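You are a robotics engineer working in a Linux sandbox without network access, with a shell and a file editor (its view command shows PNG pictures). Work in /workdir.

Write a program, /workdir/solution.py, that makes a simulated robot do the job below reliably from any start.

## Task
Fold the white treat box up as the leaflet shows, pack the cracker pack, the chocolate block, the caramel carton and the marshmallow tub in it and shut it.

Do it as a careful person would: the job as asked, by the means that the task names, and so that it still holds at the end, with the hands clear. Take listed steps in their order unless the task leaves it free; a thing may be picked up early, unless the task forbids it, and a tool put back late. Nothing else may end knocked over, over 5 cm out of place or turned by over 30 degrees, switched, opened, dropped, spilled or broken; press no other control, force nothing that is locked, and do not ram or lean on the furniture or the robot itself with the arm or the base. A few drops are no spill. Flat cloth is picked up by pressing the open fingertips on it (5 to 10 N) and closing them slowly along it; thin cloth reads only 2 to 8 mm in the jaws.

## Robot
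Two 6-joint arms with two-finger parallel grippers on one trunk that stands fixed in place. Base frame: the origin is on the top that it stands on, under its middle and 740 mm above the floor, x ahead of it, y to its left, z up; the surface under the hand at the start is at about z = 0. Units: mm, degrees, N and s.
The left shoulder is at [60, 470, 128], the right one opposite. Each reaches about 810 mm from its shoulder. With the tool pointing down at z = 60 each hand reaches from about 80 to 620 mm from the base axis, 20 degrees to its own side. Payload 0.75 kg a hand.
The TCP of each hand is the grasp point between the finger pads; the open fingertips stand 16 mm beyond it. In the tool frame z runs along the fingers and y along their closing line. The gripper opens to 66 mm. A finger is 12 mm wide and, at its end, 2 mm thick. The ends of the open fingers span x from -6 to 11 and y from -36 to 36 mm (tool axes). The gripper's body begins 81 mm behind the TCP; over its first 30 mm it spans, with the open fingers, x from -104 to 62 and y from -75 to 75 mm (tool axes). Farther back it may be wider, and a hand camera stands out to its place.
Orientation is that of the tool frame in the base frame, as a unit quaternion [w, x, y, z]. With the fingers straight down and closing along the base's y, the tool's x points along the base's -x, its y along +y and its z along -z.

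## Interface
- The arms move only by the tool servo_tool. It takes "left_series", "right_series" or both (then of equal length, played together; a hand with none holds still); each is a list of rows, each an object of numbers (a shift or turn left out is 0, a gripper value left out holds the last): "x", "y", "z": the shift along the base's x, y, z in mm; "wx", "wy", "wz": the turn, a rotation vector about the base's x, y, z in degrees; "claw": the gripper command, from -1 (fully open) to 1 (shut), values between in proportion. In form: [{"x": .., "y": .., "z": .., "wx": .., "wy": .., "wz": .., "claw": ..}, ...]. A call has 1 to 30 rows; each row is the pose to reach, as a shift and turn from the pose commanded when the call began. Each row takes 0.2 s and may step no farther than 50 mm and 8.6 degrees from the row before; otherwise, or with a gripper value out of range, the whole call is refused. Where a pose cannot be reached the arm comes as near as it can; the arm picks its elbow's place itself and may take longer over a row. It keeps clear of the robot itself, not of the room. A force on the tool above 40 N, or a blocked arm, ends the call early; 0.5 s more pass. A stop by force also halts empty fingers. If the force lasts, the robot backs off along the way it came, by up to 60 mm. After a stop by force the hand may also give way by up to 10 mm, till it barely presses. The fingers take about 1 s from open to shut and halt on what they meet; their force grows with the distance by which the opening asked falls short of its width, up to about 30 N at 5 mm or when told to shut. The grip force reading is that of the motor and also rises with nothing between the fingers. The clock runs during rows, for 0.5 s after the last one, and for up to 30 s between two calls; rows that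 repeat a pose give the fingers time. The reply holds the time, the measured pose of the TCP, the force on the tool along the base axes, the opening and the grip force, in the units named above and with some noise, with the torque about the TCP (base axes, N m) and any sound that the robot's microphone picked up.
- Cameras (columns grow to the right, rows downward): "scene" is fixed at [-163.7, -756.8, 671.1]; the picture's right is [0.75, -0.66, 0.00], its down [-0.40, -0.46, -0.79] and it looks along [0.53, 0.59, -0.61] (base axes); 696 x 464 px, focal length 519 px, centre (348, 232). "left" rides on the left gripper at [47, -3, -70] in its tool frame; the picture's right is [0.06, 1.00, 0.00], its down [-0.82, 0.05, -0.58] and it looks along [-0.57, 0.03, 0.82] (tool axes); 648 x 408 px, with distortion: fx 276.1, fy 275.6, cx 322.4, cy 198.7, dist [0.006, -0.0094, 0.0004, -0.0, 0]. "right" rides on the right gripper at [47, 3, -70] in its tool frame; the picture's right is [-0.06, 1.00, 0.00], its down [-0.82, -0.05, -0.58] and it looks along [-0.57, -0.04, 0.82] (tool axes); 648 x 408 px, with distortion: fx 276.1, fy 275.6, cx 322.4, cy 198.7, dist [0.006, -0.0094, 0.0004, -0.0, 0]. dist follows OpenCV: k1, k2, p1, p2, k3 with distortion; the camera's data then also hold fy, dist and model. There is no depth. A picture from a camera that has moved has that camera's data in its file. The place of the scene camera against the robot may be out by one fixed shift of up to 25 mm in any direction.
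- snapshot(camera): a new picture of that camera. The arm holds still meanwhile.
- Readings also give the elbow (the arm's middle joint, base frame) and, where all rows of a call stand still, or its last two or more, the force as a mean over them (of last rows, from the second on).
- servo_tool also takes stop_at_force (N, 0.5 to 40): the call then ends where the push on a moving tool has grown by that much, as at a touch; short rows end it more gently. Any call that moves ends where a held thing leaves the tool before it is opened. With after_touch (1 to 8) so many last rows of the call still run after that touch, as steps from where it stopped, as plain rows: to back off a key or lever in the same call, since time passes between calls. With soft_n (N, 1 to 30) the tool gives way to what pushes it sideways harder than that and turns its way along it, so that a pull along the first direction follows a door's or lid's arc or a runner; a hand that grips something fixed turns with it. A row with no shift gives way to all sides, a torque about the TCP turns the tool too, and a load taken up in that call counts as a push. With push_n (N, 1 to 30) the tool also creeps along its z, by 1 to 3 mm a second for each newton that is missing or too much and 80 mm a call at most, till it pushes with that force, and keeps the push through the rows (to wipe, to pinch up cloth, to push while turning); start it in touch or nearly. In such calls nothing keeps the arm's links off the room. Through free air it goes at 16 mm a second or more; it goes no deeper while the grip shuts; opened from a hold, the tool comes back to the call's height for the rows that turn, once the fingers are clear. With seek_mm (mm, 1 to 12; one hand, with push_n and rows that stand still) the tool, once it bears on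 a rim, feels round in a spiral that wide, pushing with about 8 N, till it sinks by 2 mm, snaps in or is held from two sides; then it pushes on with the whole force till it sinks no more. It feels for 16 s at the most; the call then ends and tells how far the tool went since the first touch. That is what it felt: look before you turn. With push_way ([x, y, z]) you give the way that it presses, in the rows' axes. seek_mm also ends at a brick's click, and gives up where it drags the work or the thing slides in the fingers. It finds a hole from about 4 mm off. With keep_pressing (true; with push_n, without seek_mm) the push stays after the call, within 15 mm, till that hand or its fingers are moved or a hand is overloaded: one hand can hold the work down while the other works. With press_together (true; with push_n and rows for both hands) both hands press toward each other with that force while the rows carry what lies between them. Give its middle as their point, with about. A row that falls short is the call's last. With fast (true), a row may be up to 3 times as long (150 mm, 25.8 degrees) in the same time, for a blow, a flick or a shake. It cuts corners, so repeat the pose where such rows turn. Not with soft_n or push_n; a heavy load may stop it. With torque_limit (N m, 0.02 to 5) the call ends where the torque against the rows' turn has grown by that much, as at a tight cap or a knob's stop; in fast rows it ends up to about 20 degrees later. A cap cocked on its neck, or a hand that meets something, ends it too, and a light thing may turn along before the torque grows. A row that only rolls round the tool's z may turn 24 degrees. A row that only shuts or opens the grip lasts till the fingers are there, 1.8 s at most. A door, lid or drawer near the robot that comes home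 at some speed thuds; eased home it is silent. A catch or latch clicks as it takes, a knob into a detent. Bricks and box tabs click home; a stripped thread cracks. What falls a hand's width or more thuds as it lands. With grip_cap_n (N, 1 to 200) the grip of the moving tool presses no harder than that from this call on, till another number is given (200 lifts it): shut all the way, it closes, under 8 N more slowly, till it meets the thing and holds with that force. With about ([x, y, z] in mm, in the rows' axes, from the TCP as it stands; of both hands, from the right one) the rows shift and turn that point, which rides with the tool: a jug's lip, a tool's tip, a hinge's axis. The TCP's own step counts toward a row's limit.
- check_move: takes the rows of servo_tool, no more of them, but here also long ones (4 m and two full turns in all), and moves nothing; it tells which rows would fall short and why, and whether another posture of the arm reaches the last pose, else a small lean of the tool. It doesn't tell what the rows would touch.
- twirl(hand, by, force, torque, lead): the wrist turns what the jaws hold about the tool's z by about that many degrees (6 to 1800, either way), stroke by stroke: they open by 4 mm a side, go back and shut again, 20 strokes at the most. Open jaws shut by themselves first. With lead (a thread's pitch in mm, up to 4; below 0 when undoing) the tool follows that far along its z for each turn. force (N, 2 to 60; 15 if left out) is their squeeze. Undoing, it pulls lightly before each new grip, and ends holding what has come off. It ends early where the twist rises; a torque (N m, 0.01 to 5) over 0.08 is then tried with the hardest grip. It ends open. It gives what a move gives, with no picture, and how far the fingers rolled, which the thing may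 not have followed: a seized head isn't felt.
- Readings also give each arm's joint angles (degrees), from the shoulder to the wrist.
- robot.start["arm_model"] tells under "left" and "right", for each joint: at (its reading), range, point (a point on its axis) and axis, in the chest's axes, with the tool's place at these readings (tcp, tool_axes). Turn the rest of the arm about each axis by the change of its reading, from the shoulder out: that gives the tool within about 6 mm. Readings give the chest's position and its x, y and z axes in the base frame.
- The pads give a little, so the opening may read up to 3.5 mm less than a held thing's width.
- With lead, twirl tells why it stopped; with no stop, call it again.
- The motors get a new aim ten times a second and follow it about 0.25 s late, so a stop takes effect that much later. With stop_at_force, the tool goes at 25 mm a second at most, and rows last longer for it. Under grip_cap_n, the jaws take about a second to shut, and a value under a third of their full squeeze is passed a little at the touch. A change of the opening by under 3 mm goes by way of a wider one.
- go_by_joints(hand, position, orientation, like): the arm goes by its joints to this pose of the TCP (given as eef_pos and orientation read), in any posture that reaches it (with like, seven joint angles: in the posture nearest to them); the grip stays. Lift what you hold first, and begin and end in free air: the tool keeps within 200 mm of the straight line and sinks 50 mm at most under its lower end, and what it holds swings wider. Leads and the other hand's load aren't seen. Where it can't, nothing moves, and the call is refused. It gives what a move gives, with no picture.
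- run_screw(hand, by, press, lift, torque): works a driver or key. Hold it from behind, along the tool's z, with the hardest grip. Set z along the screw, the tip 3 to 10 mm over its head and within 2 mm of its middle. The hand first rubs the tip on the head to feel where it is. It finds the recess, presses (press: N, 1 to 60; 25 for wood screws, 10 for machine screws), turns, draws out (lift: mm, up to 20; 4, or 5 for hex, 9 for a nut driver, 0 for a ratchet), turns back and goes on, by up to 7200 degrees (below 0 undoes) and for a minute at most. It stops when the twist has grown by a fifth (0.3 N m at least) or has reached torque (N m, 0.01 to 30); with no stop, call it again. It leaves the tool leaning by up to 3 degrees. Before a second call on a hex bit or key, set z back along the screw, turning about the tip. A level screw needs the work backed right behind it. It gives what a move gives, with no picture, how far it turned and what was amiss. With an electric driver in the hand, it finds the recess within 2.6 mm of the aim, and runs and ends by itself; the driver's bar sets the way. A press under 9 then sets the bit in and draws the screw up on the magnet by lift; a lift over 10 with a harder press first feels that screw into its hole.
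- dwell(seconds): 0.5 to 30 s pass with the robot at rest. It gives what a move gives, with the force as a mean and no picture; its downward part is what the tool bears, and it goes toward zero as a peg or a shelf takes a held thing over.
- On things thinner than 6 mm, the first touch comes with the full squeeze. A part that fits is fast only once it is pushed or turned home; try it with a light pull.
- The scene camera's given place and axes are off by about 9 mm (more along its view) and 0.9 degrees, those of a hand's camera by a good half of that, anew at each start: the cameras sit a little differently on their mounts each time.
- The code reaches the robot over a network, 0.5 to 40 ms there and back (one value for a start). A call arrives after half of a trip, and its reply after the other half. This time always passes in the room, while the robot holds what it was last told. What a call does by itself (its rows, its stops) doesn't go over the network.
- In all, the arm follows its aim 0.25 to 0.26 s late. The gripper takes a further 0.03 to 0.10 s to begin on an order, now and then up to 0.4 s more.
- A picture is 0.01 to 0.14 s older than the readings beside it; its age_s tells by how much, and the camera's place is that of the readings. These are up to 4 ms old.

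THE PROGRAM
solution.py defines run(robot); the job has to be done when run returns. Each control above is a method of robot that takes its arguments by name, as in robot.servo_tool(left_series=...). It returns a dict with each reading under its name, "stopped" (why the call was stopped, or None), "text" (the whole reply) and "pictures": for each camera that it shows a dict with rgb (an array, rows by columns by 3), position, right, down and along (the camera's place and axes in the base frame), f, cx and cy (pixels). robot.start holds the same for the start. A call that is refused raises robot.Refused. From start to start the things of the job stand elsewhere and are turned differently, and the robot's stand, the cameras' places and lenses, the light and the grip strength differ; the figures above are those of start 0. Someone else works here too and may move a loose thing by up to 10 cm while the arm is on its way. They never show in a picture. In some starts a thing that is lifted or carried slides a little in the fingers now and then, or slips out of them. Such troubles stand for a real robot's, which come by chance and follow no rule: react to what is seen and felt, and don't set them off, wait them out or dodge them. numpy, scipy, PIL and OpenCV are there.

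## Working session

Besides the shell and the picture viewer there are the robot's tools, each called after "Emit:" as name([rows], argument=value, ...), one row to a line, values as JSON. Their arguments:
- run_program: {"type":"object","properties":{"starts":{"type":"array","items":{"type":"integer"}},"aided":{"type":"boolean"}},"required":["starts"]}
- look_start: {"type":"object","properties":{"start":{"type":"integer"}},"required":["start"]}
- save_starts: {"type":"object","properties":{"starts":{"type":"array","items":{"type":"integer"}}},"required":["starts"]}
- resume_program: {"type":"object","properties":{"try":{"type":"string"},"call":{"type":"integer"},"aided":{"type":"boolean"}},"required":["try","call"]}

Start 0 reads:
t: 0.0
left_eef_pos: [383.1, 163.5, 204.7]
left_orientation: [-0.006, 0.002, 1.0, 0.005]
left_force: [0.2, 0.1, 0.2]
left_torque: [0.04, 0.02, -0.01]
left_grip_width: 66.0
left_finger_force: 0.1
left_joint angles: [43.5, 17.9, 0.0, 70.4, 0.0, 92.7, 43.2]
left_elbow: [168.0, 368.1, 394.9]
right_eef_pos: [328.0, -128.3, 204.9]
right_orientation: [-0.005, -0.003, 1.0, -0.006]
right_force: [-0.1, -0.1, 0.3]
right_torque: [0.02, -0.04, 0.02]
right_grip_width: 66.0
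right_finger_force: 0.1
right_joint angles: [51.9, 15.5, 0.0, 73.8, 0.0, 91.6, 51.6]
right_elbow: [145.0, -362.1, 401.2]
chest position: [-0.1, 0.1, 128.0]
chest axes: [[1.0, 0.0, 0.0], [0.0, 1.0, 0.0], [0.0, 0.0, 1.0]]
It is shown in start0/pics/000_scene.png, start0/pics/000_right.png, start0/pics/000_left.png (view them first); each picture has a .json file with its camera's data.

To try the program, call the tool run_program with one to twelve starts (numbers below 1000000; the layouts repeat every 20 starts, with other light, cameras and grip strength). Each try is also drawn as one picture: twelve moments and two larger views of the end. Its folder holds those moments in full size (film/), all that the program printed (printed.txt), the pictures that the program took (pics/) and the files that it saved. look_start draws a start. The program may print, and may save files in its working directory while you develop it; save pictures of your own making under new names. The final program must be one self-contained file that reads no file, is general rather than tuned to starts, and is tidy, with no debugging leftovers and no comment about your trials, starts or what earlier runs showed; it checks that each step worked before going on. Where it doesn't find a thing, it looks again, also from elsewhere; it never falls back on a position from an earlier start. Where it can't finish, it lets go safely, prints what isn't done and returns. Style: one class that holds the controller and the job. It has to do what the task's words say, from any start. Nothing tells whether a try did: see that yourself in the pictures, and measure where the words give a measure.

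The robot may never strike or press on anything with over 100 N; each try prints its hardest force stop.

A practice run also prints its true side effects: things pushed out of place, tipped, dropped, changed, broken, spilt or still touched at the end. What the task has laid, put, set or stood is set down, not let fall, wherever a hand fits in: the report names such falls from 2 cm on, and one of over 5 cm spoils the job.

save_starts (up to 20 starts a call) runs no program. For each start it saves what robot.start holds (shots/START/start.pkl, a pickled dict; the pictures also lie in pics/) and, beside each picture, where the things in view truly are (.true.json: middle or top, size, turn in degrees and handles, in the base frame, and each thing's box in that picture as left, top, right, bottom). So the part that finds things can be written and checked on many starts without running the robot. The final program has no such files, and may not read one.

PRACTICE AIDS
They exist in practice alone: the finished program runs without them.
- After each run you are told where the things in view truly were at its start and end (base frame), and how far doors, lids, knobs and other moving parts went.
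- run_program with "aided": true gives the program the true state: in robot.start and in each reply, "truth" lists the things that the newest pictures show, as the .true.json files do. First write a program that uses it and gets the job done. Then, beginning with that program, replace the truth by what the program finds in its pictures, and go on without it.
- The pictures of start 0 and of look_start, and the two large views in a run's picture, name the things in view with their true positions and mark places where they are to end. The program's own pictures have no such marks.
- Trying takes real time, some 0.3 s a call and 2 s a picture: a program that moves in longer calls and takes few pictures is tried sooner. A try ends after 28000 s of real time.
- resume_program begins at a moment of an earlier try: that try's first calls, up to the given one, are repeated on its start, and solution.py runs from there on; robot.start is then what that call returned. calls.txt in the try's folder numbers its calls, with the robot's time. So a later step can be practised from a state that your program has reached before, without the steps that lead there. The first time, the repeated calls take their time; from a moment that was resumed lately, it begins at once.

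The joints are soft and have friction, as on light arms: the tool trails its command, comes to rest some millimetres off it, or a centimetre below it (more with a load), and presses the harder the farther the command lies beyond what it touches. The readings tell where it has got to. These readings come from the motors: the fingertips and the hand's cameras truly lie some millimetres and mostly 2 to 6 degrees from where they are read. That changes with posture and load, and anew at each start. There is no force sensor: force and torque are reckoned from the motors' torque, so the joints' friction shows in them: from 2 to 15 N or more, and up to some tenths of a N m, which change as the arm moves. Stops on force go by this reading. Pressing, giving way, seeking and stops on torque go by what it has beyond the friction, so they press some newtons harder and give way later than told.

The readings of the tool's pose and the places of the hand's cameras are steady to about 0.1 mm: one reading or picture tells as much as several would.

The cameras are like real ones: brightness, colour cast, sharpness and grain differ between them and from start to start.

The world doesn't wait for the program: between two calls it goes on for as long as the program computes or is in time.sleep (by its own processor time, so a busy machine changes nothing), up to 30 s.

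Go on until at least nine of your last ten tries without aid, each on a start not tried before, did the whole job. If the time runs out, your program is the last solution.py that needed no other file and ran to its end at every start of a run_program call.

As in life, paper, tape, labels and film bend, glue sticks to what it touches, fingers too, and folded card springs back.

```bash
cd /workdir; ls -laR . | head -50; cat start0/pics/*.json; nproc; free -g; python3 -c "import cv2, numpy, scipy; print(cv2.__version__, numpy.__version__, scipy.__version__)"; pip list 2>/dev/null
```

```text
.:
total 16
drwxr-xr-x  4 agent agent 4096 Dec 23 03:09 .
drwxr-xr-x 22 root  root  4096 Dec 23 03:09 ..
drwxr-xr-x  2 agent agent 4096 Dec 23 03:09 pics
drwxr-xr-x  3 agent agent 4096 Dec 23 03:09 start0

./pics:
total 8
drwxr-xr-x 2 agent agent 4096 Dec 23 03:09 .
drwxr-xr-x 4 agent agent 4096 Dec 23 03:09 ..

./start0:
total 12
drwxr-xr-x 3 agent agent 4096 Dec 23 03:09 .
drwxr-xr-x 4 agent agent 4096 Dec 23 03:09 ..
drwxr-xr-x 2 agent agent 4096 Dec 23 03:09 pics

./start0/pics:
total 1356
drwxr-xr-x 2 agent agent   4096 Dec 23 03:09 .
drwxr-xr-x 3 agent agent   4096 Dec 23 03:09 ..
-rw-r--r-- 1 agent agent    269 Jan  1  1970 000_left.json
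-rw-r--r-- 1 agent agent 364606 Jan  1  1970 000_left.png
-rw-r--r-- 1 agent agent    273 Jan  1  1970 000_right.json
-rw-r--r-- 1 agent agent 394927 Jan  1  1970 000_right.png
-rw-r--r-- 1 agent agent    195 Jan  1  1970 000_scene.json
-rw-r--r-- 1 agent agent 601765 Jan  1  1970 000_scene.png
{"position": [336.3, 160.8, 275.3], "right": [-0.0563, 0.9984, 0.0119], "down": [0.8232, 0.0397, 0.5663], "along": [0.5649, 0.0416, -0.824], "f": 276.1, "cx": 322.4, "cy": 198.7, "fy": 275.6, "dist": [0.006, -0.0094, 0.0004, -0.0, 0], "model": "radial", "age_s": 0.045}{"position": [282.1, -125.0, 275.9], "right": [0.0544, 0.9984, -0.0133], "down": [0.8225, -0.0372, 0.5675], "along": [0.5661, -0.0418, -0.8232], "f": 276.1, "cx": 322.4, "cy": 198.7, "fy": 275.6, "dist": [0.006, -0.0094, 0.0004, -0.0, 0], "model": "radial", "age_s": 0.036}{"position": [-163.7, -756.8, 671.1], "right": [0.748, -0.6637, 0.0], "down": [-0.4049, -0.4563, -0.7923], "along": [0.5259, 0.5926, -0.6101], "f": 519.0, "cx": 348.0, "cy": 232.0, "age_s": 0.02}2
               total        used        free      shared  buff/cache   available
Mem:               3           0           3           0           0           3
Swap:              0           0           0
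4.12.0 2.3.5 1.16.1
```

View /workdir/start0/pics/000_scene.png

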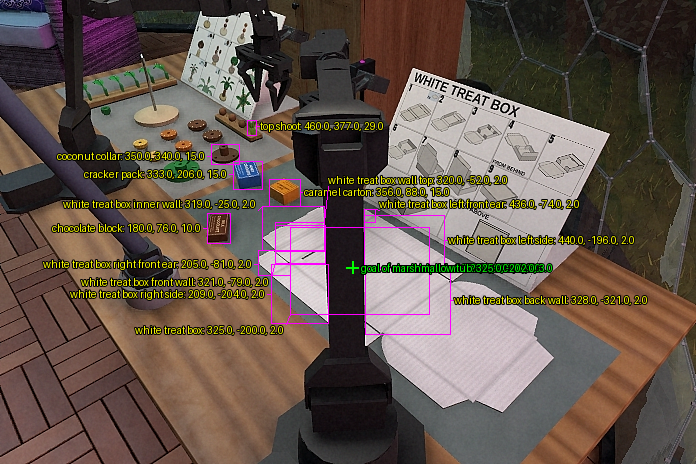

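View /workdir/start0/pics/000_right.png

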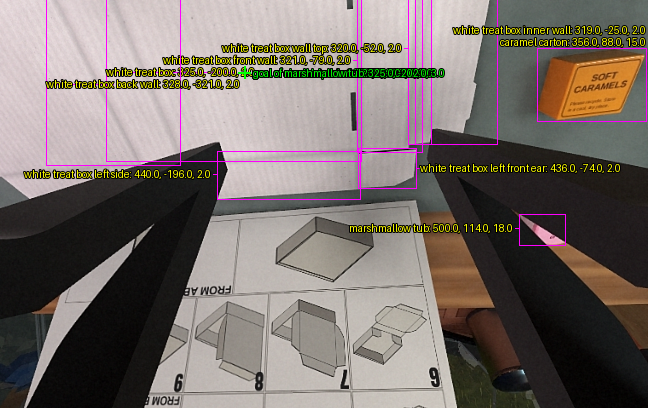

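View /workdir/start0/pics/000_left.png

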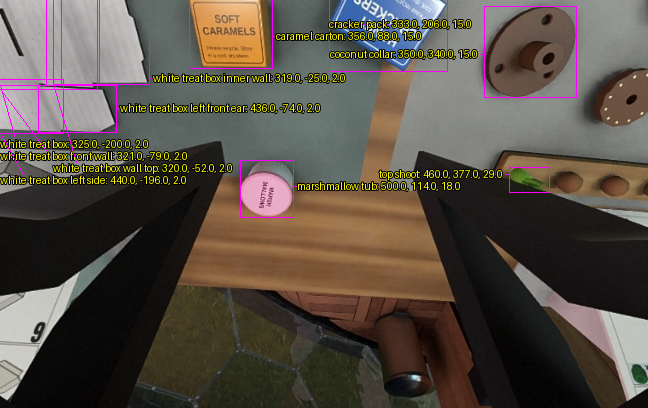

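Emit:
save_starts(starts=[0,1,2,3,4,5,6,7,8,9,10,11,12,13,14,15,16,17,18,19])

```text
shots/0: start.pkl, pics/000_scene.true.json, pics/000_right.true.json, pics/000_left.true.json
shots/1: start.pkl, pics/000_scene.true.json, pics/000_right.true.json, pics/000_left.true.json
shots/2: start.pkl, pics/000_scene.true.json, pics/000_right.true.json, pics/000_left.true.json
shots/3: start.pkl, pics/000_scene.true.json, pics/000_right.true.json, pics/000_left.true.json
shots/4: start.pkl, pics/000_scene.true.json, pics/000_right.true.json, pics/000_left.true.json
shots/5: start.pkl, pics/000_scene.true.json, pics/000_right.true.json, pics/000_left.true.json
shots/6: start.pkl, pics/000_scene.true.json, pics/000_right.true.json, pics/000_left.true.json
shots/7: start.pkl, pics/000_scene.true.json, pics/000_right.true.json, pics/000_left.true.json
shots/8: start.pkl, pics/000_scene.true.json, pics/000_right.true.json, pics/000_left.true.json
shots/9: start.pkl, pics/000_scene.true.json, pics/000_right.true.json, pics/000_left.true.json
shots/10: start.pkl, pics/000_scene.true.json, pics/000_right.true.json, pics/000_left.true.json
shots/11: start.pkl, pics/000_scene.true.json, pics/000_right.true.json, pics/000_left.true.json
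shots/12: start.pkl, pics/000_scene.true.json, pics/000_right.true.json, pics/000_left.true.json
shots/13: start.pkl, pics/000_scene.true.json, pics/000_right.true.json, pics/000_left.true.json
shots/14: start.pkl, pics/000_scene.true.json, pics/000_right.true.json, pics/000_left.true.json
shots/15: start.pkl, pics/000_scene.true.json, pics/000_right.true.json, pics/000_left.true.json
shots/16: start.pkl, pics/000_scene.true.json, pics/000_right.true.json, pics/000_left.true.json
shots/17: start.pkl, pics/000_scene.true.json, pics/000_right.true.json, pics/000_left.true.json
shots/18: start.pkl, pics/000_scene.true.json, pics/000_right.true.json, pics/000_left.true.json
shots/19: start.pkl, pics/000_scene.true.json, pics/000_right.true.json, pics/000_left.true.json
```

```bash
cd /workdir; ls shots/0 shots/0/pics; cat shots/0/pics/000_scene.true.json; echo; python3 -c "
import pickle
s=pickle.load(open('shots/0/start.pkl','rb'))
for k,v in s.items():
    if k=='pictures':
        for c,p in v.items(): print(c,{a:(b if a!='rgb' else b.shape) for a,b in p.items()})
    else: print(k,v)
"
```

```text
shots/0:
pics
start.pkl

shots/0/pics:
000_left.json
000_left.png
000_left.true.json
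000_right.json
000_right.png
000_right.true.json
000_scene.json
000_scene.png
000_scene.true.json
{"time_s": 0.0, "things": [{"name": "white treat box", "centre": [325.0, -200.0, 2.0], "size": [183.0, 193.0, 3.0], "yaw": -178.0, "tilt": 0, "foot_top_z": [0.0, 3.0], "box": [290, 227, 429, 314]}, {"name": "cracker pack", "centre": [333.0, 206.0, 15.0], "size": [70.0, 52.0, 30.0], "yaw": -112.0, "tilt": 0, "foot_top_z": [0.0, 30.0], "box": [233, 161, 262, 189]}, {"name": "white treat box inside", "top": [325.0, -202.0, 3.0], "size": [156.0, 156.0], "yaw": -178.0}, {"name": "chocolate block", "centre": [180.0, 76.0, 10.0], "size": [74.0, 40.0, 19.0], "yaw": -125.0, "tilt": 0, "foot_top_z": [0.0, 19.0], "box": [207, 213, 230, 243]}, {"name": "caramel carton", "centre": [356.0, 88.0, 15.0], "size": [52.0, 46.0, 30.0], "yaw": 95.0, "tilt": 0, "foot_top_z": [0.0, 30.0], "box": [269, 179, 300, 206]}, {"name": "marshmallow tub", "centre": [500.0, 114.0, 18.0], "size": [54.0, 54.0, 36.0], "yaw": -9.0, "tilt": 0, "foot_top_z": [0.0, 36.0]}, {"name": "white treat box front wall", "centre": [321.0, -79.0, 2.0], "moves": "turns", "axis": [1.0, 0.03, 0.0], "pivot": [322.0, -103.0, 2.0], "now": -0.0, "shut_open": [90.0, 0.0], "box": [275, 225, 325, 263]}, {"name": "white treat box wall top", "centre": [320.0, -52.0, 2.0], "moves": "turns", "axis": [1.0, 0.03, 0.0], "pivot": [320.0, -56.0, 2.0], "now": -0.0, "shut_open": [90.0, 0.0], "box": [275, 222, 324, 251]}, {"name": "white treat box inner wall", "centre": [319.0, -25.0, 2.0], "handles": [[319.0, -9.0, 2.0]], "moves": "turns", "axis": [1.0, 0.03, 0.0], "pivot": [320.0, -49.0, 2.0], "now": 0.0, "shut_open": [90.0, 0.0], "box": [262, 206, 324, 250]}, {"name": "white treat box left front ear", "centre": [436.0, -74.0, 2.0], "handles": [[426.0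, -52.0, 2.0]], "moves": "turns", "axis": [1.0, 0.03, 0.0], "pivot": [438.0, -103.0, 2.0], "now": -0.0, "shut_open": [90.0, 0.0], "box": [364, 209, 375, 222]}, {"name": "white treat box left side", "centre": [440.0, -196.0, 2.0], "moves": "turns", "axis": [0.03, -1.0, 0.0], "pivot": [416.0, -197.0, 2.0], "now": 0.0, "shut_open": [90.0, 0.0], "box": [364, 215, 444, 267]}, {"name": "white treat box right front ear", "centre": [205.0, -81.0, 2.0], "handles": [[209.0, -58.0, 2.0]], "moves": "turns", "axis": [1.0, 0.03, 0.0], "pivot": [206.0, -110.0, 2.0], "now": -0.0, "shut_open": [90.0, 0.0], "box": [258, 250, 290, 275]}, {"name": "white treat box right side", "centre": [209.0, -204.0, 2.0], "moves": "turns", "axis": [-0.03, 1.0, 0.0], "pivot": [233.0, -203.0, 2.0], "now": 0.0, "shut_open": [90.0, 0.0], "box": [271, 264, 328, 323]}, {"name": "coconut collar", "centre": [350.0, 340.0, 15.0], "size": [70.0, 69.0, 30.0], "yaw": -90.0, "tilt": 0, "foot_top_z": [0.0, 30.0], "box": [211, 144, 239, 164]}, {"name": "white treat box back wall", "centre": [328.0, -321.0, 2.0], "moves": "turns", "axis": [-1.0, -0.03, 0.0], "pivot": [328.0, -297.0, 2.0], "now": -0.0, "shut_open": [90.0, 0.0], "box": [365, 268, 450, 334]}, {"name": "top shoot", "centre": [460.0, 377.0, 29.0], "size": [21.0, 19.0, 45.0], "yaw": -90.0, "tilt": 0, "foot_top_z": [7.0, 52.0], "box": [247, 120, 256, 135]}]}
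stopped None
text t: 0.0
left_eef_pos: [383.1, 163.5, 204.7]
left_orientation: [-0.006, 0.002, 1.0, 0.005]
left_force: [0.2, 0.1, 0.2]
left_torque: [0.04, 0.02, -0.01]
left_grip_width: 66.0
left_finger_force: 0.1
left_joint angles: [43.5, 17.9, 0.0, 70.4, 0.0, 92.7, 43.2]
left_elbow: [168.0, 368.1, 394.9]
right_eef_pos: [328.0, -128.3, 204.9]
right_orientation: [-0.005, -0.003, 1.0, -0.006]
right_force: [-0.1, -0.1, 0.3]
right_torque: [0.02, -0.04, 0.02]
right_grip_width: 66.0
right_finger_force: 0.1
right_joint angles: [51.9, 15.5, 0.0, 73.8, 0.0, 91.6, 51.6]
right_elbow: [145.0, -362.1, 401.2]
chest position: [-0.1, 0.1, 128.0]
chest axes: [[1.0, 0.0, 0.0], [0.0, 1.0, 0.0], [0.0, 0.0, 1.0]]
t 0.0
left_eef_pos [383.1, 163.5, 204.7]
left_orientation [-0.006, 0.002, 1.0, 0.005]
left_force [0.2, 0.1, 0.2]
left_torque [0.04, 0.02, -0.01]
left_grip_width 66.0
left_finger_force 0.1
left_joint angles [43.5, 17.9, 0.0, 70.4, 0.0, 92.7, 43.2]
left_elbow [168.0, 368.1, 394.9]
right_eef_pos [328.0, -128.3, 204.9]
right_orientation [-0.005, -0.003, 1.0, -0.006]
right_force [-0.1, -0.1, 0.3]
right_torque [0.02, -0.04, 0.02]
right_grip_width 66.0
right_finger_force 0.1
right_joint angles [51.9, 15.5, 0.0, 73.8, 0.0, 91.6, 51.6]
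right_elbow [145.0, -362.1, 401.2]
chest position [-0.1, 0.1, 128.0]
chest axes [[1.0, 0.0, 0.0], [0.0, 1.0, 0.0], [0.0, 0.0, 1.0]]
scene {'position': array([-163.7, -756.8,  671.1]), 'right': array([ 0.748 , -0.6637,  0.    ]), 'down': array([-0.4049, -0.4563, -0.7923]), 'along': array([ 0.5259,  0.5926, -0.6101]), 'f': 519.0, 'cx': 348.0, 'cy': 232.0, 'age_s': 0.02, 'rgb': (464, 696, 3)}
right {'position': array([ 282.1, -125. ,  275.9]), 'right': array([ 0.0544,  0.9984, -0.0133]), 'down': array([ 0.8225, -0.0372,  0.5675]), 'along': array([ 0.5661, -0.0418, -0.8232]), 'f': 276.1, 'cx': 322.4, 'cy': 198.7, 'fy': 275.6, 'dist': array([ 0.006 , -0.0094,  0.0004, -0.    ,  0.    ]), 'model': 'radial', 'age_s': 0.036, 'rgb': (408, 648, 3)}
left {'position': array([336.3, 160.8, 275.3]), 'right': array([-0.0563,  0.9984,  0.0119]), 'down': array([0.8232, 0.0397, 0.5663]), 'along': array([ 0.5649,  0.0416, -0.824 ]), 'f': 276.1, 'cx': 322.4, 'cy': 198.7, 'fy': 275.6, 'dist': array([ 0.006 , -0.0094,  0.0004, -0.    ,  0.    ]), 'model': 'radial', 'age_s': 0.045, 'rgb': (408, 648, 3)}
arm_model {'left': {'at': [43.5, 17.86, 0.0, 70.4, 0.01, 92.69, 43.21], 'range': [[-175.0, 175.0], [-104.0, 70.0], [0.0, 0.0], [2.0, 178.0], [-175.0, 175.0], [-105.0, 126.0], [-175.0, 175.0]], 'point': [[60.0, 470.0, -48.0], [60.0, 470.0, 0.0], [60.0, 470.0, 0.0], [167.9, 367.6, 267.3], [312.9, 230.0, 273.4], [385.4, 161.2, 276.4], [384.1, 162.4, 171.7]], 'axis': [[0.0, 0.0, -1.0], [0.6884, 0.7253, 0.0], [0.0, 0.0, 0.0], [0.6884, 0.7253, 0.0], [-0.725, 0.6881, -0.0303], [0.6884, 0.7253, -0.0002], [0.0122, -0.0113, 0.9999]], 'slides': [False, False, False, False, False, False, False], 'tcp': [383.0, 163.5, 76.7], 'tool_axes': [[-0.9999, 0.0042, 0.0114], [0.0043, 0.9999, 0.0112], [-0.0114, 0.0113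, -0.9999]]}, 'right': {'at': [51.87, 15.49, 0.0, 73.85, 0.04, 91.64, 51.56], 'range': [[-175.0, 175.0], [-104.0, 70.0], [0.0, 0.0], [2.0, 178.0], [-175.0, 175.0], [-105.0, 126.0], [-175.0, 175.0]], 'point': [[60.0, -470.0, -48.0], [60.0, -470.0, 0.0], [60.0, -470.0, 0.0], [144.9, -361.8, 273.2], [268.4, -204.5, 275.6], [330.1, -125.8, 276.7], [328.9, -127.2, 172.0]], 'axis': [[0.0, 0.0, 1.0], [-0.7867, 0.6174, 0.0], [0.0, 0.0, 0.0], [-0.7867, 0.6174, 0.0], [0.6173, 0.7866, 0.0116], [-0.7867, 0.6174, 0.0007], [-0.011, -0.0129, -0.9999]], 'slides': [False, False, False, False, False, False, False], 'tcp': [328.0, -128.4, 77.0], 'tool_axes': [[-0.9999, -0.0046, 0.0103], [-0.0047, 0.9999, -0.0128], [-0.0102, -0.0129, -0.9999]]}}
```

```bash
cd /workdir; mkdir -p tmp; python3 -c "
import cv2,numpy as np
for j in range(0,20,6):
    ims=[cv2.imread(f'shots/{i}/pics/000_scene.png') for i in range(j,min(j+6,20))]
    for k,im in enumerate(ims): cv2.putText(im,str(j+k),(10,30),0,1,(0,255,255),2)
    while len(ims)<6: ims.append(ims[0]*0)
    cv2.imwrite(f'tmp/m{j}.png',np.vstack([np.hstack(ims[k:k+2]) for k in (0,2,4)]))
"
```

```text
(no output)
```

View /workdir/tmp/m0.png

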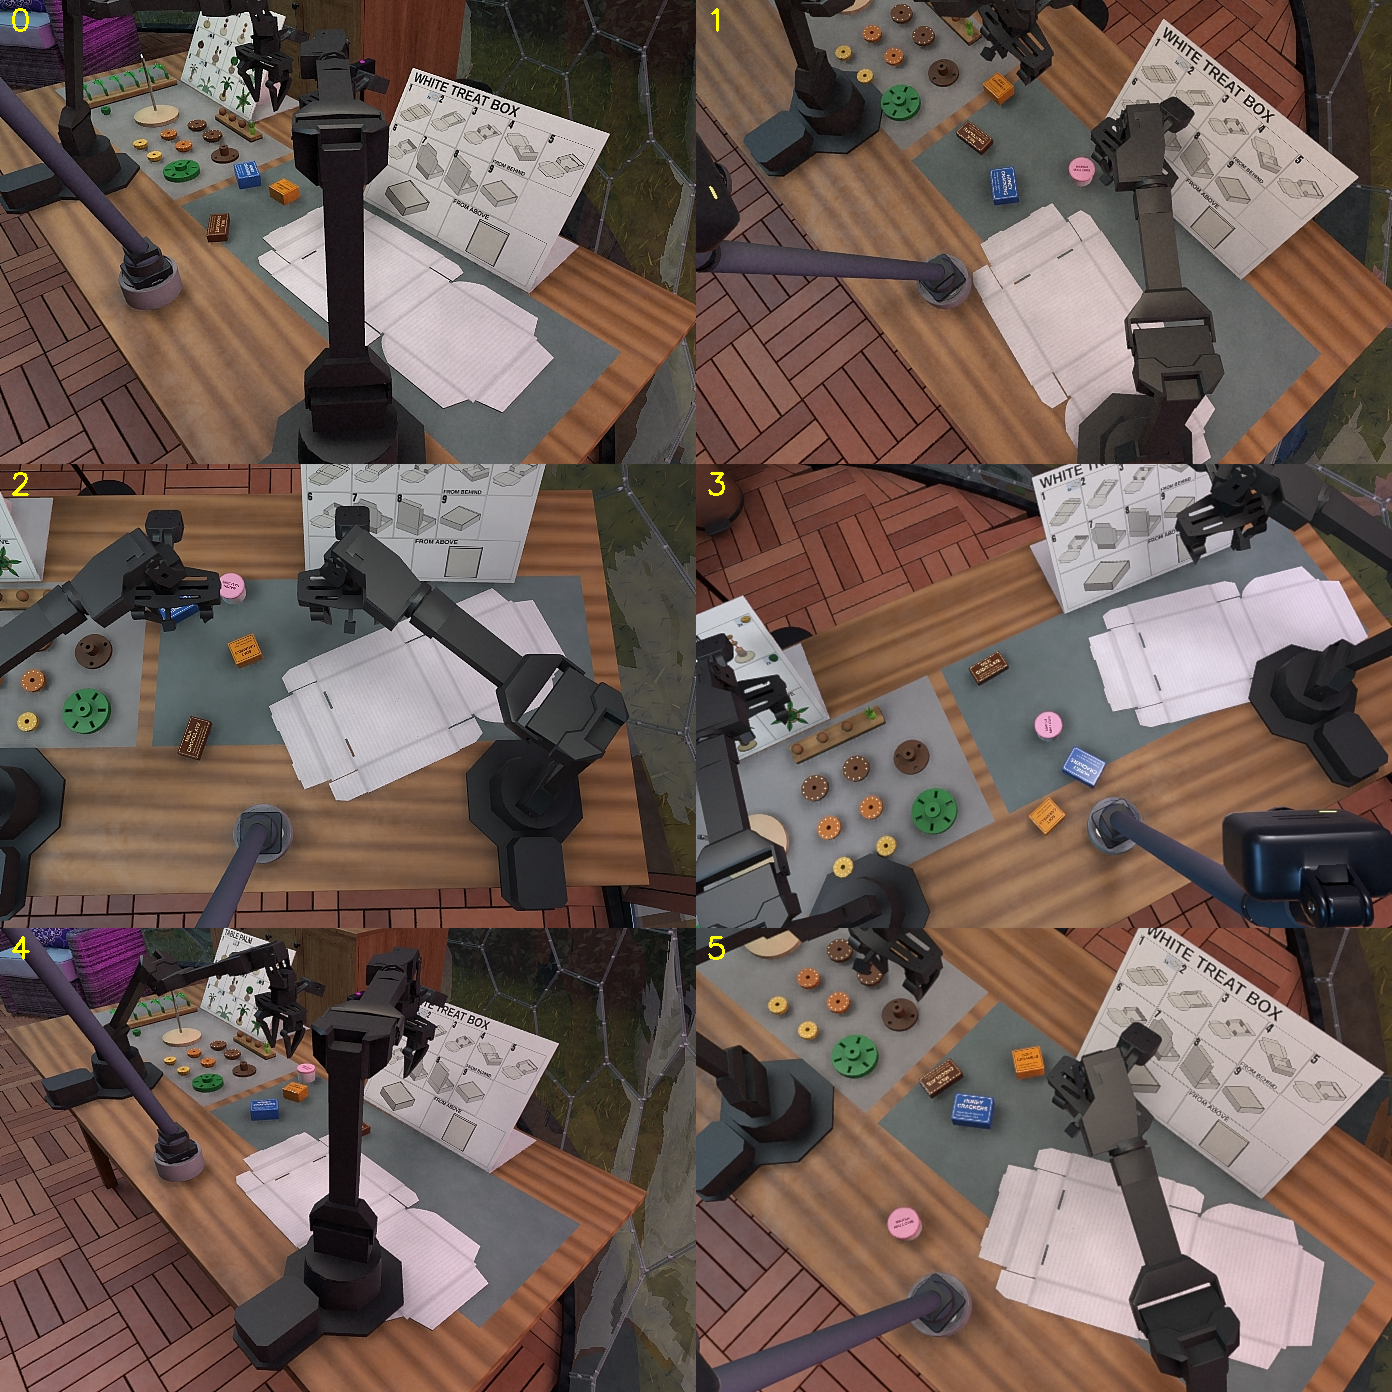

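View /workdir/tmp/m6.png

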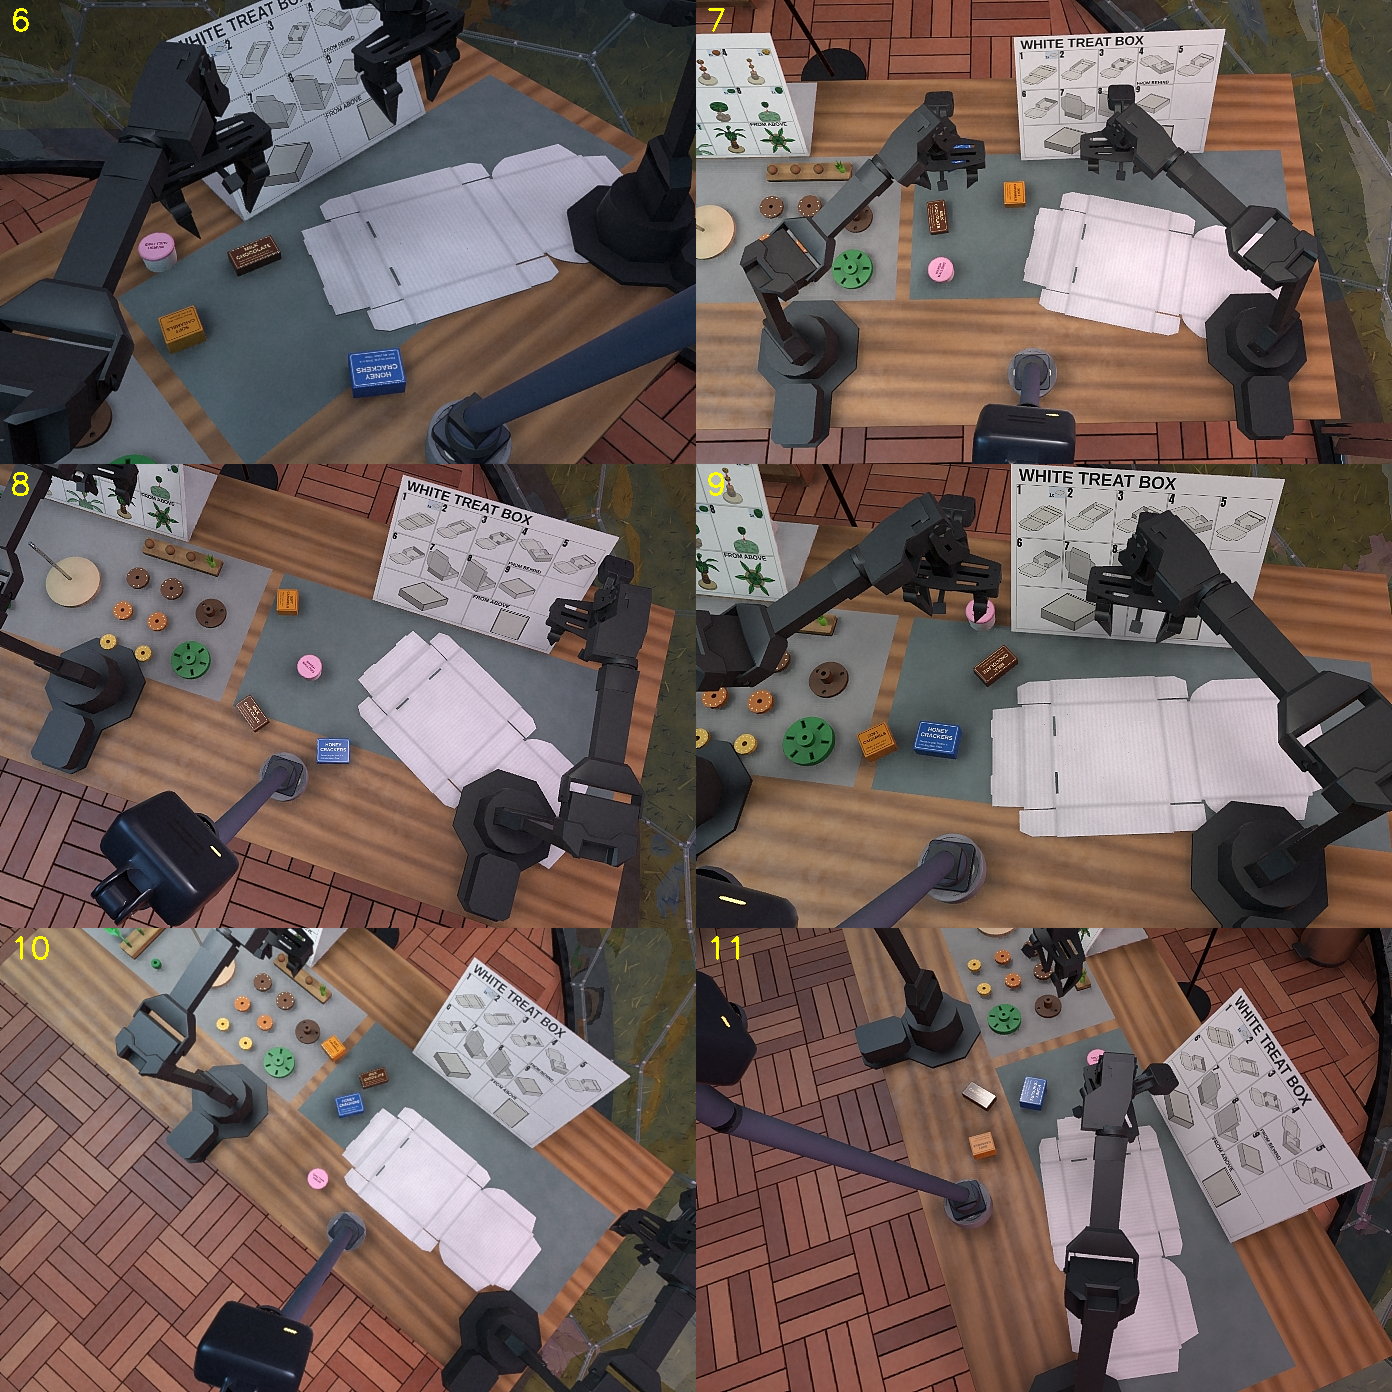

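View /workdir/tmp/m12.png

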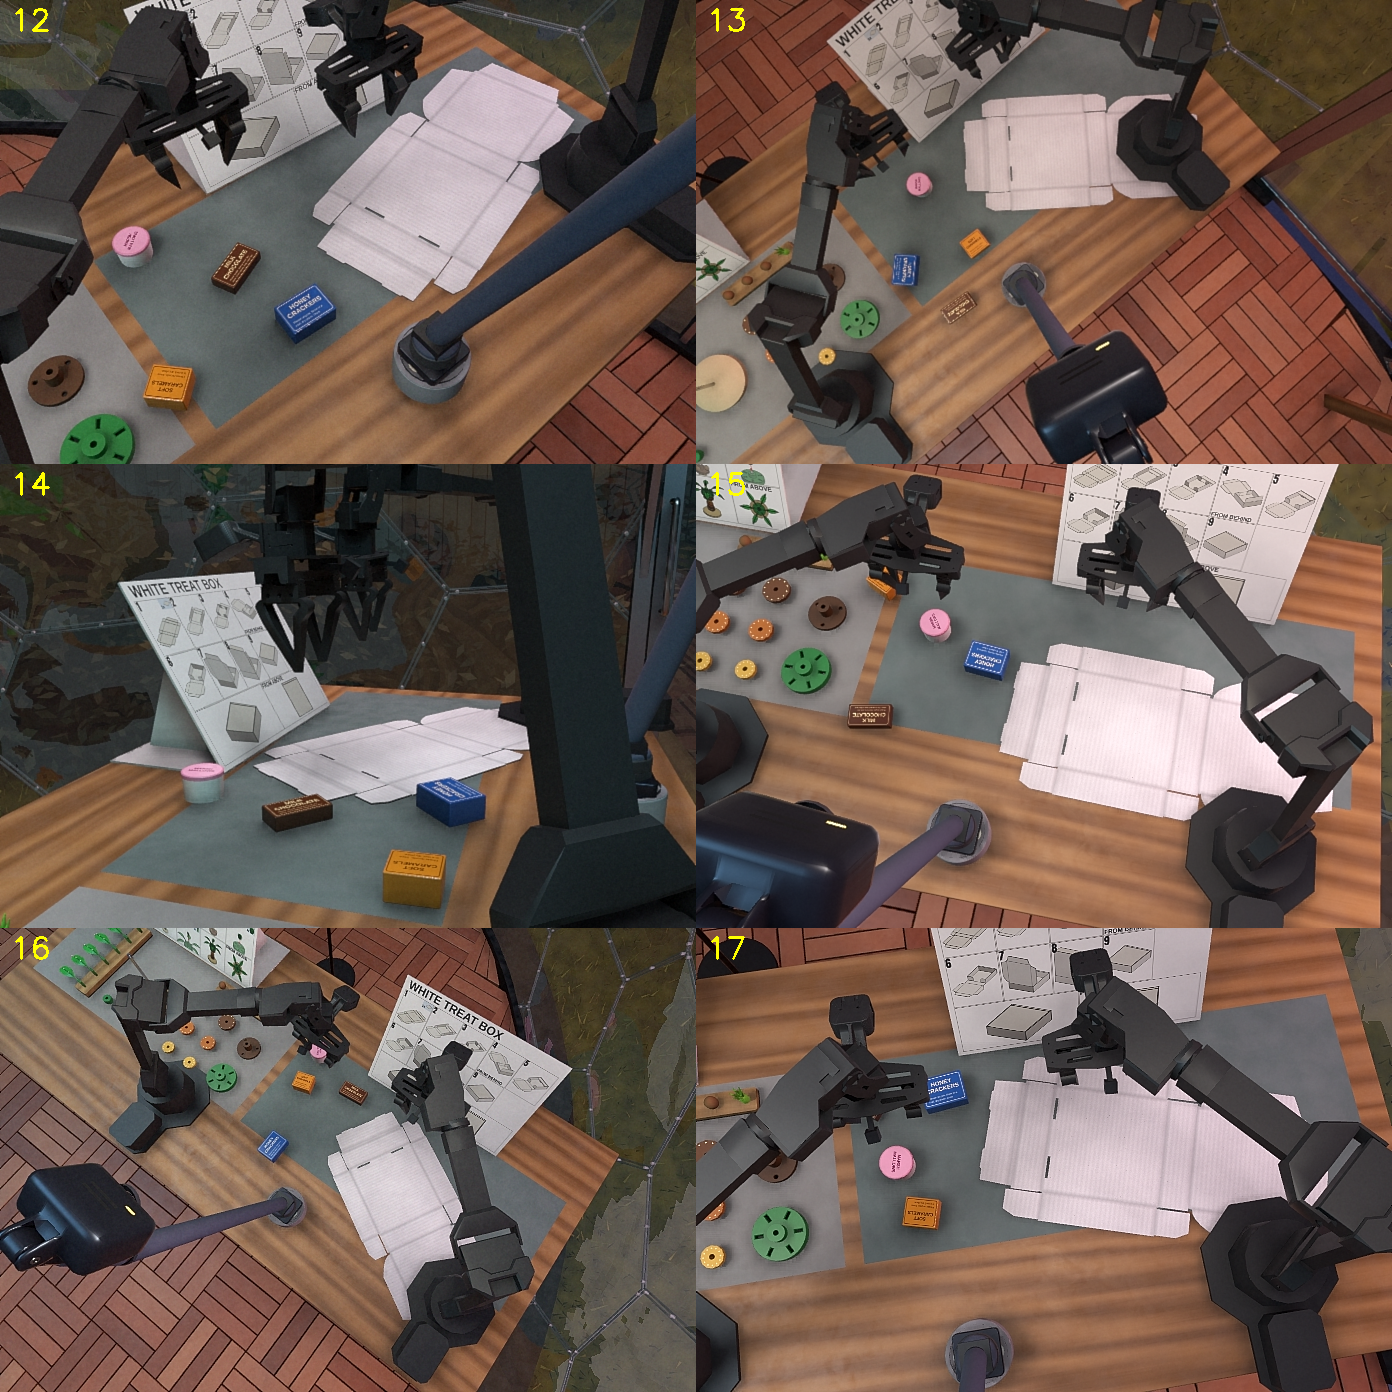

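```bash
cd /workdir; cat > tmp/tab.py <<'E'
import json,pickle,numpy as np
names=set()
for i in range(20):
    th={}
    for c in ('scene','left','right'):
        for t in json.load(open(f'shots/{i}/pics/000_{c}.true.json'))['things']:
            th[t['name']]=t; names.add(t['name'])
    s=pickle.load(open(f'shots/{i}/start.pkl','rb'))
    b=th['white treat box']
    print(i,'box',b['centre'][:2],b['yaw'],b['size'],'|',*[ (n[:4],th[n]['centre'][:2],th[n]['yaw']) if n in th else None for n in ('cracker pack','chocolate block','caramel carton','marshmallow tub','coconut collar')])
    print('    ',[th[n]['size'] for n in ('cracker pack','chocolate block','caramel carton','marshmallow tub') if n in th], s['arm_model']['right']['point'][0],s['chest position'],s['left_eef_pos'],s['right_eef_pos'],s['pictures']['scene']['position'],s['pictures']['scene']['f'],s['pictures']['left']['f'])
print(names)
E
python3 tmp/tab.py | sed 's/\.0\b//g'
```

```text
0 box [325, -200] -178 [183, 193, 3] | ('crac', [333, 206], -112) ('choc', [180, 76], -125) ('cara', [356, 88], 95) ('mars', [500, 114], -9) ('coco', [350, 340], -90)
     [[70, 52, 30], [74, 40, 19], [52, 46, 30], [54, 54, 36]] [60, -470, -48] [-0.1, 0.1, 128] [383.1, 163.5, 204.7] [328, -128.3, 204.9] [-163.7 -756.8  671.1] 519 276.1
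1 box [153, -191] 170 [183, 193, 3] | ('crac', [220, 80], -123) ('choc', [247, 212], 99) ('cara', [362, 268], -88) ('mars', [360, -4], -44) None
     [[70, 52, 30], [74, 40, 19], [52, 46, 30], [54, 54, 36]] [60, -470, -48] [0, 0.2, 127.9] [322.2, 144.3, 270] [330.3, -122.4, 205.3] [ -18.2 -317.  1055.2] 541 276.1
2 box [235, -217] -157 [183, 193, 3] | ('crac', [438, 182], 121) ('choc', [175, 133], -17) ('cara', [342, 43], 113) ('mars', [471, 73], 74) ('coco', [350, 340], -90)
     [[70, 52, 30], [74, 40, 19], [52, 46, 30], [54, 54, 36]] [60, -470, -48] [0.2, -0.1, 127.8] [334.8, 110.1, 204.9] [315, -158.7, 241.7] [ -25.6 -126.9 1061.2] 562.9 276.1
3 box [247, -321] 168 [183, 193, 3] | ('crac', [125, -3], 34) ('choc', [401, 74], -84) ('cara', [72, 103], 107) ('mars', [228, 22], -22) None
     [[70, 52, 30], [74, 40, 19], [52, 46, 30], [54, 54, 36]] [60, -470, -48] [0.2, -0.1, 128] [395.1, 469.3, 203.1] [282.4, -308.3, 330.3] [ -72.6  167.1 1130.7] 574.2 276.1
4 box [192, -269] 177 [183, 193, 3] | ('crac', [263, 56], -35) ('choc', [392, -145], -94) ('cara', [376, 75], -71) ('mars', [463, 136], 96) None
     [[70, 52, 30], [74, 40, 19], [52, 46, 30], [54, 54, 36]] [60, -470, -48] [0, 0.2, 128] [288.7, -5.3, 204.3] [375.1, -277.2, 233.7] [-274.9 -827.9  677.9] 473 276.1
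5 box [258, -138] -156 [183, 193, 3] | ('crac', [290, 191], -57) ('choc', [301, 284], 168) ('cara', [428, 179], -39) ('mars', [59, 137], -31) None
     [[70, 52, 30], [74, 40, 19], [52, 46, 30], [54, 54, 36]] [60, -470, -48] [-0.1, 0.2, 128.1] [301.6, 290.2, 316.8] [350.3, -37, 203.4] [  42.7 -195.5 1055.4] 618.9 276.1
6 box [268, -225] 159 [183, 193, 3] | ('crac', [148, 14], 56) ('choc', [424, 17], -103) ('cara', [378, 173], 74) ('mars', [520, 128], 55) ('coco', [350, 340], -90)
     [[70, 52, 30], [74, 40, 19], [52, 46, 30], [54, 54, 36]] [60, -470, -48] [0, -0, 127.9] [340.2, 92.2, 231.3] [305.5, -176.3, 273.4] [-148.3  293.8  802.5] 637.4 276.1
7 box [239, -193] 167 [183, 193, 3] | ('crac', [493, 166], 114) ('choc', [345, 208], -172) ('cara', [394, 36], -178) ('mars', [220, 194], -21) None
     [[70, 52, 30], [74, 40, 19], [52, 46, 30], [54, 54, 36]] [60, -470, -48] [0.2, -0, 127.9] [325.7, 135.8, 268.6] [378.6, -174.2, 205.3] [-111.2  -42.1 1371.5] 637.4 276.1
8 box [236, -295] 151 [183, 193, 3] | ('crac', [85, -80], -73) ('choc', [109, 115], -125) ('cara', [377, 129], -163) ('mars', [244, 28], -115) None
     [[70, 52, 30], [74, 40, 19], [52, 46, 30], [54, 54, 36]] [60, -470, -48] [0, -0, 127.9] [395.9, 469.4, 249] [374.3, -441.5, 255] [ -40.  -152.2 1186.8] 537 276.1
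9 box [224, -224] -171 [183, 193, 3] | ('crac', [206, 66], -91) ('choc', [360, -8], 139) ('cara', [190, 169], -56) ('mars', [458, 34], -50) None
     [[70, 52, 30], [74, 40, 19], [52, 46, 30], [54, 54, 36]] [60, -470, -48] [-0.2, -0, 127.9] [350.3, 34, 203.8] [345.9, -233.2, 206.4] [-104.8 -162.2  956.5] 576.7 276.1
10 box [231, -58] 179 [183, 193, 3] | ('crac', [262, 212], -36) ('choc', [365, 211], -32) ('cara', [356, 350], -102) ('mars', [55, 145], 95) ('coco', [350, 440], -90)
     [[70, 52, 30], [74, 40, 19], [52, 46, 30], [54, 54, 36]] [60, -470, -48] [0, 0, 128] [344.4, 468.3, 311.6] [395.5, -470.8, 203.5] [  45.5   32.5 1113.5] 408.8 276.1
11 box [294, -83] 167 [183, 193, 3] | ('crac', [224, 207], -122) ('choc', [102, 249], -54) ('cara', [70, 122], 176) ('mars', [399, 230], 164) None
     [[70, 52, 30], [74, 40, 19], [52, 46, 30], [54, 54, 36]] [60, -470, -48] [0.2, -0, 127.9] [306.9, 283.6, 294.8] [288.7, -0.2, 204.2] [  57.7 -311.6 1018.1] 456.8 276.1
12 box [225, -224] -165 [183, 193, 3] | ('crac', [167, 80], -93) ('choc', [296, 109], -66) ('cara', [191, 282], 44) ('mars', [420, 209], -48) None
     [[70, 52, 30], [74, 40, 19], [52, 46, 30], [54, 54, 36]] [60, -470, -48] [-0, 0, 127.9] [331.6, 118.6, 204.6] [264.3, -115.3, 205.4] [-211.6  345.5  804.4] 637.4 276.1
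13 box [212, -245] 144 [183, 193, 3] | ('crac', [200, 189], 137) ('choc', [56, 149], 86) ('cara', [145, 29], -91) ('mars', [336, 42], -37) None
     [[70, 52, 30], [74, 40, 19], [52, 46, 30], [54, 54, 36]] [60, -470, -48] [-0, -0.1, 128] [349.8, 43.4, 204.5] [379.8, -235.1, 205.7] [ -33.5  -28.3 1049.9] 448 276.1
14 box [300, -170] 145 [183, 193, 3] | ('crac', [188, 26], -46) ('choc', [356, 96], -133) ('cara', [194, 218], 3) ('mars', [499, 60], -171) None
     [[70, 52, 30], [74, 40, 19], [52, 46, 30], [54, 54, 36]] [60, -470, -48] [-0, 0, 128] [330.4, 120.3, 205] [330.3, -123.3, 204.9] [112.8 737.  317.3] 637.4 276.1
15 box [232, -231] 179 [183, 193, 3] | ('crac', [308, 24], 85) ('choc', [168, 202], 101) ('cara', [430, 247], -117) ('mars', [356, 130], 36) ('coco', [350, 340], -90)
     [[70, 52, 30], [74, 40, 19], [52, 46, 30], [54, 54, 36]] [60, -470, -48] [0, -0, 128.1] [330.5, 122, 205.3] [367.3, -196, 205.6] [-120.  -157.5 1064.7] 637.4 276.1
16 box [215, -195] 151 [183, 193, 3] | ('crac', [108, 135], 0) ('choc', [365, 54], -85) ('cara', [306, 185], -73) ('mars', [407, 207], -146) ('coco', [300, 390], -90)
     [[70, 52, 30], [74, 40, 19], [52, 46, 30], [54, 54, 36]] [60, -470, -48] [-0.1, -0.1, 128.1] [330.8, 121.8, 205.3] [315.5, -159, 261.7] [  -2.4 -243.9 1057.6] 397.1 276.1
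17 box [292, -249] 163 [183, 193, 3] | ('crac', [421, 2], -83) ('choc', [429, 137], 55) ('cara', [225, 62], 75) ('mars', [310, 90], 168) None
     [[70, 52, 30], [74, 40, 19], [52, 46, 30], [54, 54, 36]] [60, -470, -48] [-0.2, 0, 127.9] [343.8, 77.2, 204.3] [348.1, -229.7, 206.5] [  73.   -91.8 1037. ] 637.4 276.1
18 box [244, -148] 160 [183, 193, 3] | ('crac', [233, 145], 146) ('choc', [481, 228], -14) ('cara', [353, 100], 72) ('mars', [111, 139], 57) None
     [[70, 52, 30], [74, 40, 19], [52, 46, 30], [54, 54, 36]] [60, -470, -48] [0, -0, 128.1] [360.7, 210.4, 231.5] [331.2, -120, 241.4] [ -25.8  -19.  1090.9] 504.9 276.1
19 box [228, -153] 150 [183, 193, 3] | ('crac', [142, 115], -90) ('choc', [312, 176], 168) ('cara', [506, 138], 88) ('mars', [371, 49], 84) None
     [[70, 52, 30], [74, 40, 19], [52, 46, 30], [54, 54, 36]] [60, -470, -48] [-0, -0.1, 128] [331.7, 120.3, 253.2] [270.8, -99.8, 263.9] [ -46.8 -144.2 1023.2] 637.4 276.1
{'white treat box front wall', 'box leaflet', 'palm leaflet', 'palm foot', 'white treat box wall top', 'cracker pack', 'white treat box inside', 'white treat box inner wall', 'white treat box left side', 'top shoot', 'white treat box lid', 'marshmallow tub', 'white treat box left lid wing', 'white treat box left back ear', 'chocolate block', 'caramel carton', 'white treat box', 'palm crown', 'medium trunk ring', 'white treat box right back ear', 'white treat box back wall', 'large trunk ring', 'white treat box right side', 'white treat box left front ear', 'white treat box lid flap', 'white treat box right front ear', 'small coconut', 'coconut holder', 'coconut collar'}
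```

```bash
cd /workdir; python3 -c "
import json
for t in json.load(open('shots/10/pics/000_scene.true.json'))['things']:
    if 'box' in t['name'] or 'leaf' in t['name']: 
        t.pop('box',0); print(t)
"; python3 -c "
import cv2,numpy as np
ims=[cv2.imread(f'shots/{i}/pics/000_right.png')[::-1,::-1] for i in (1,2,7,9)]
cv2.imwrite('tmp/a.png',np.vstack([np.hstack(ims[k:k+2]) for k in (0,2)]))"
```

```text
{'name': 'white treat box', 'centre': [231.0, -58.0, 2.0], 'size': [183.0, 193.0, 3.0], 'yaw': 179.0, 'tilt': 0, 'foot_top_z': [0.0, 3.0]}
{'name': 'white treat box inside', 'top': [231.0, -59.0, 3.0], 'size': [156.0, 156.0], 'yaw': 179.0}
{'name': 'white treat box lid flap', 'centre': [228.0, -405.0, 2.0], 'handles': [[228.0, -417.0, 2.0]], 'moves': 'turns', 'axis': [-1.0, 0.01, 0.0], 'pivot': [228.0, -385.0, 2.0], 'now': 0.0, 'shut_open': [90.0, 0.0]}
{'name': 'white treat box left lid wing', 'centre': [335.0, -298.0, 2.0], 'handles': [[348.0, -309.0, 2.0]], 'moves': 'turns', 'axis': [-0.01, -1.0, 0.0], 'pivot': [316.0, -295.0, 2.0], 'now': 0.0, 'shut_open': [90.0, 0.0]}
{'name': 'white treat box lid', 'centre': [229.0, -294.0, 2.0], 'moves': 'turns', 'axis': [-1.0, 0.01, 0.0], 'pivot': [230.0, -202.0, 2.0], 'now': 0.0, 'shut_open': [90.0, 0.0]}
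```

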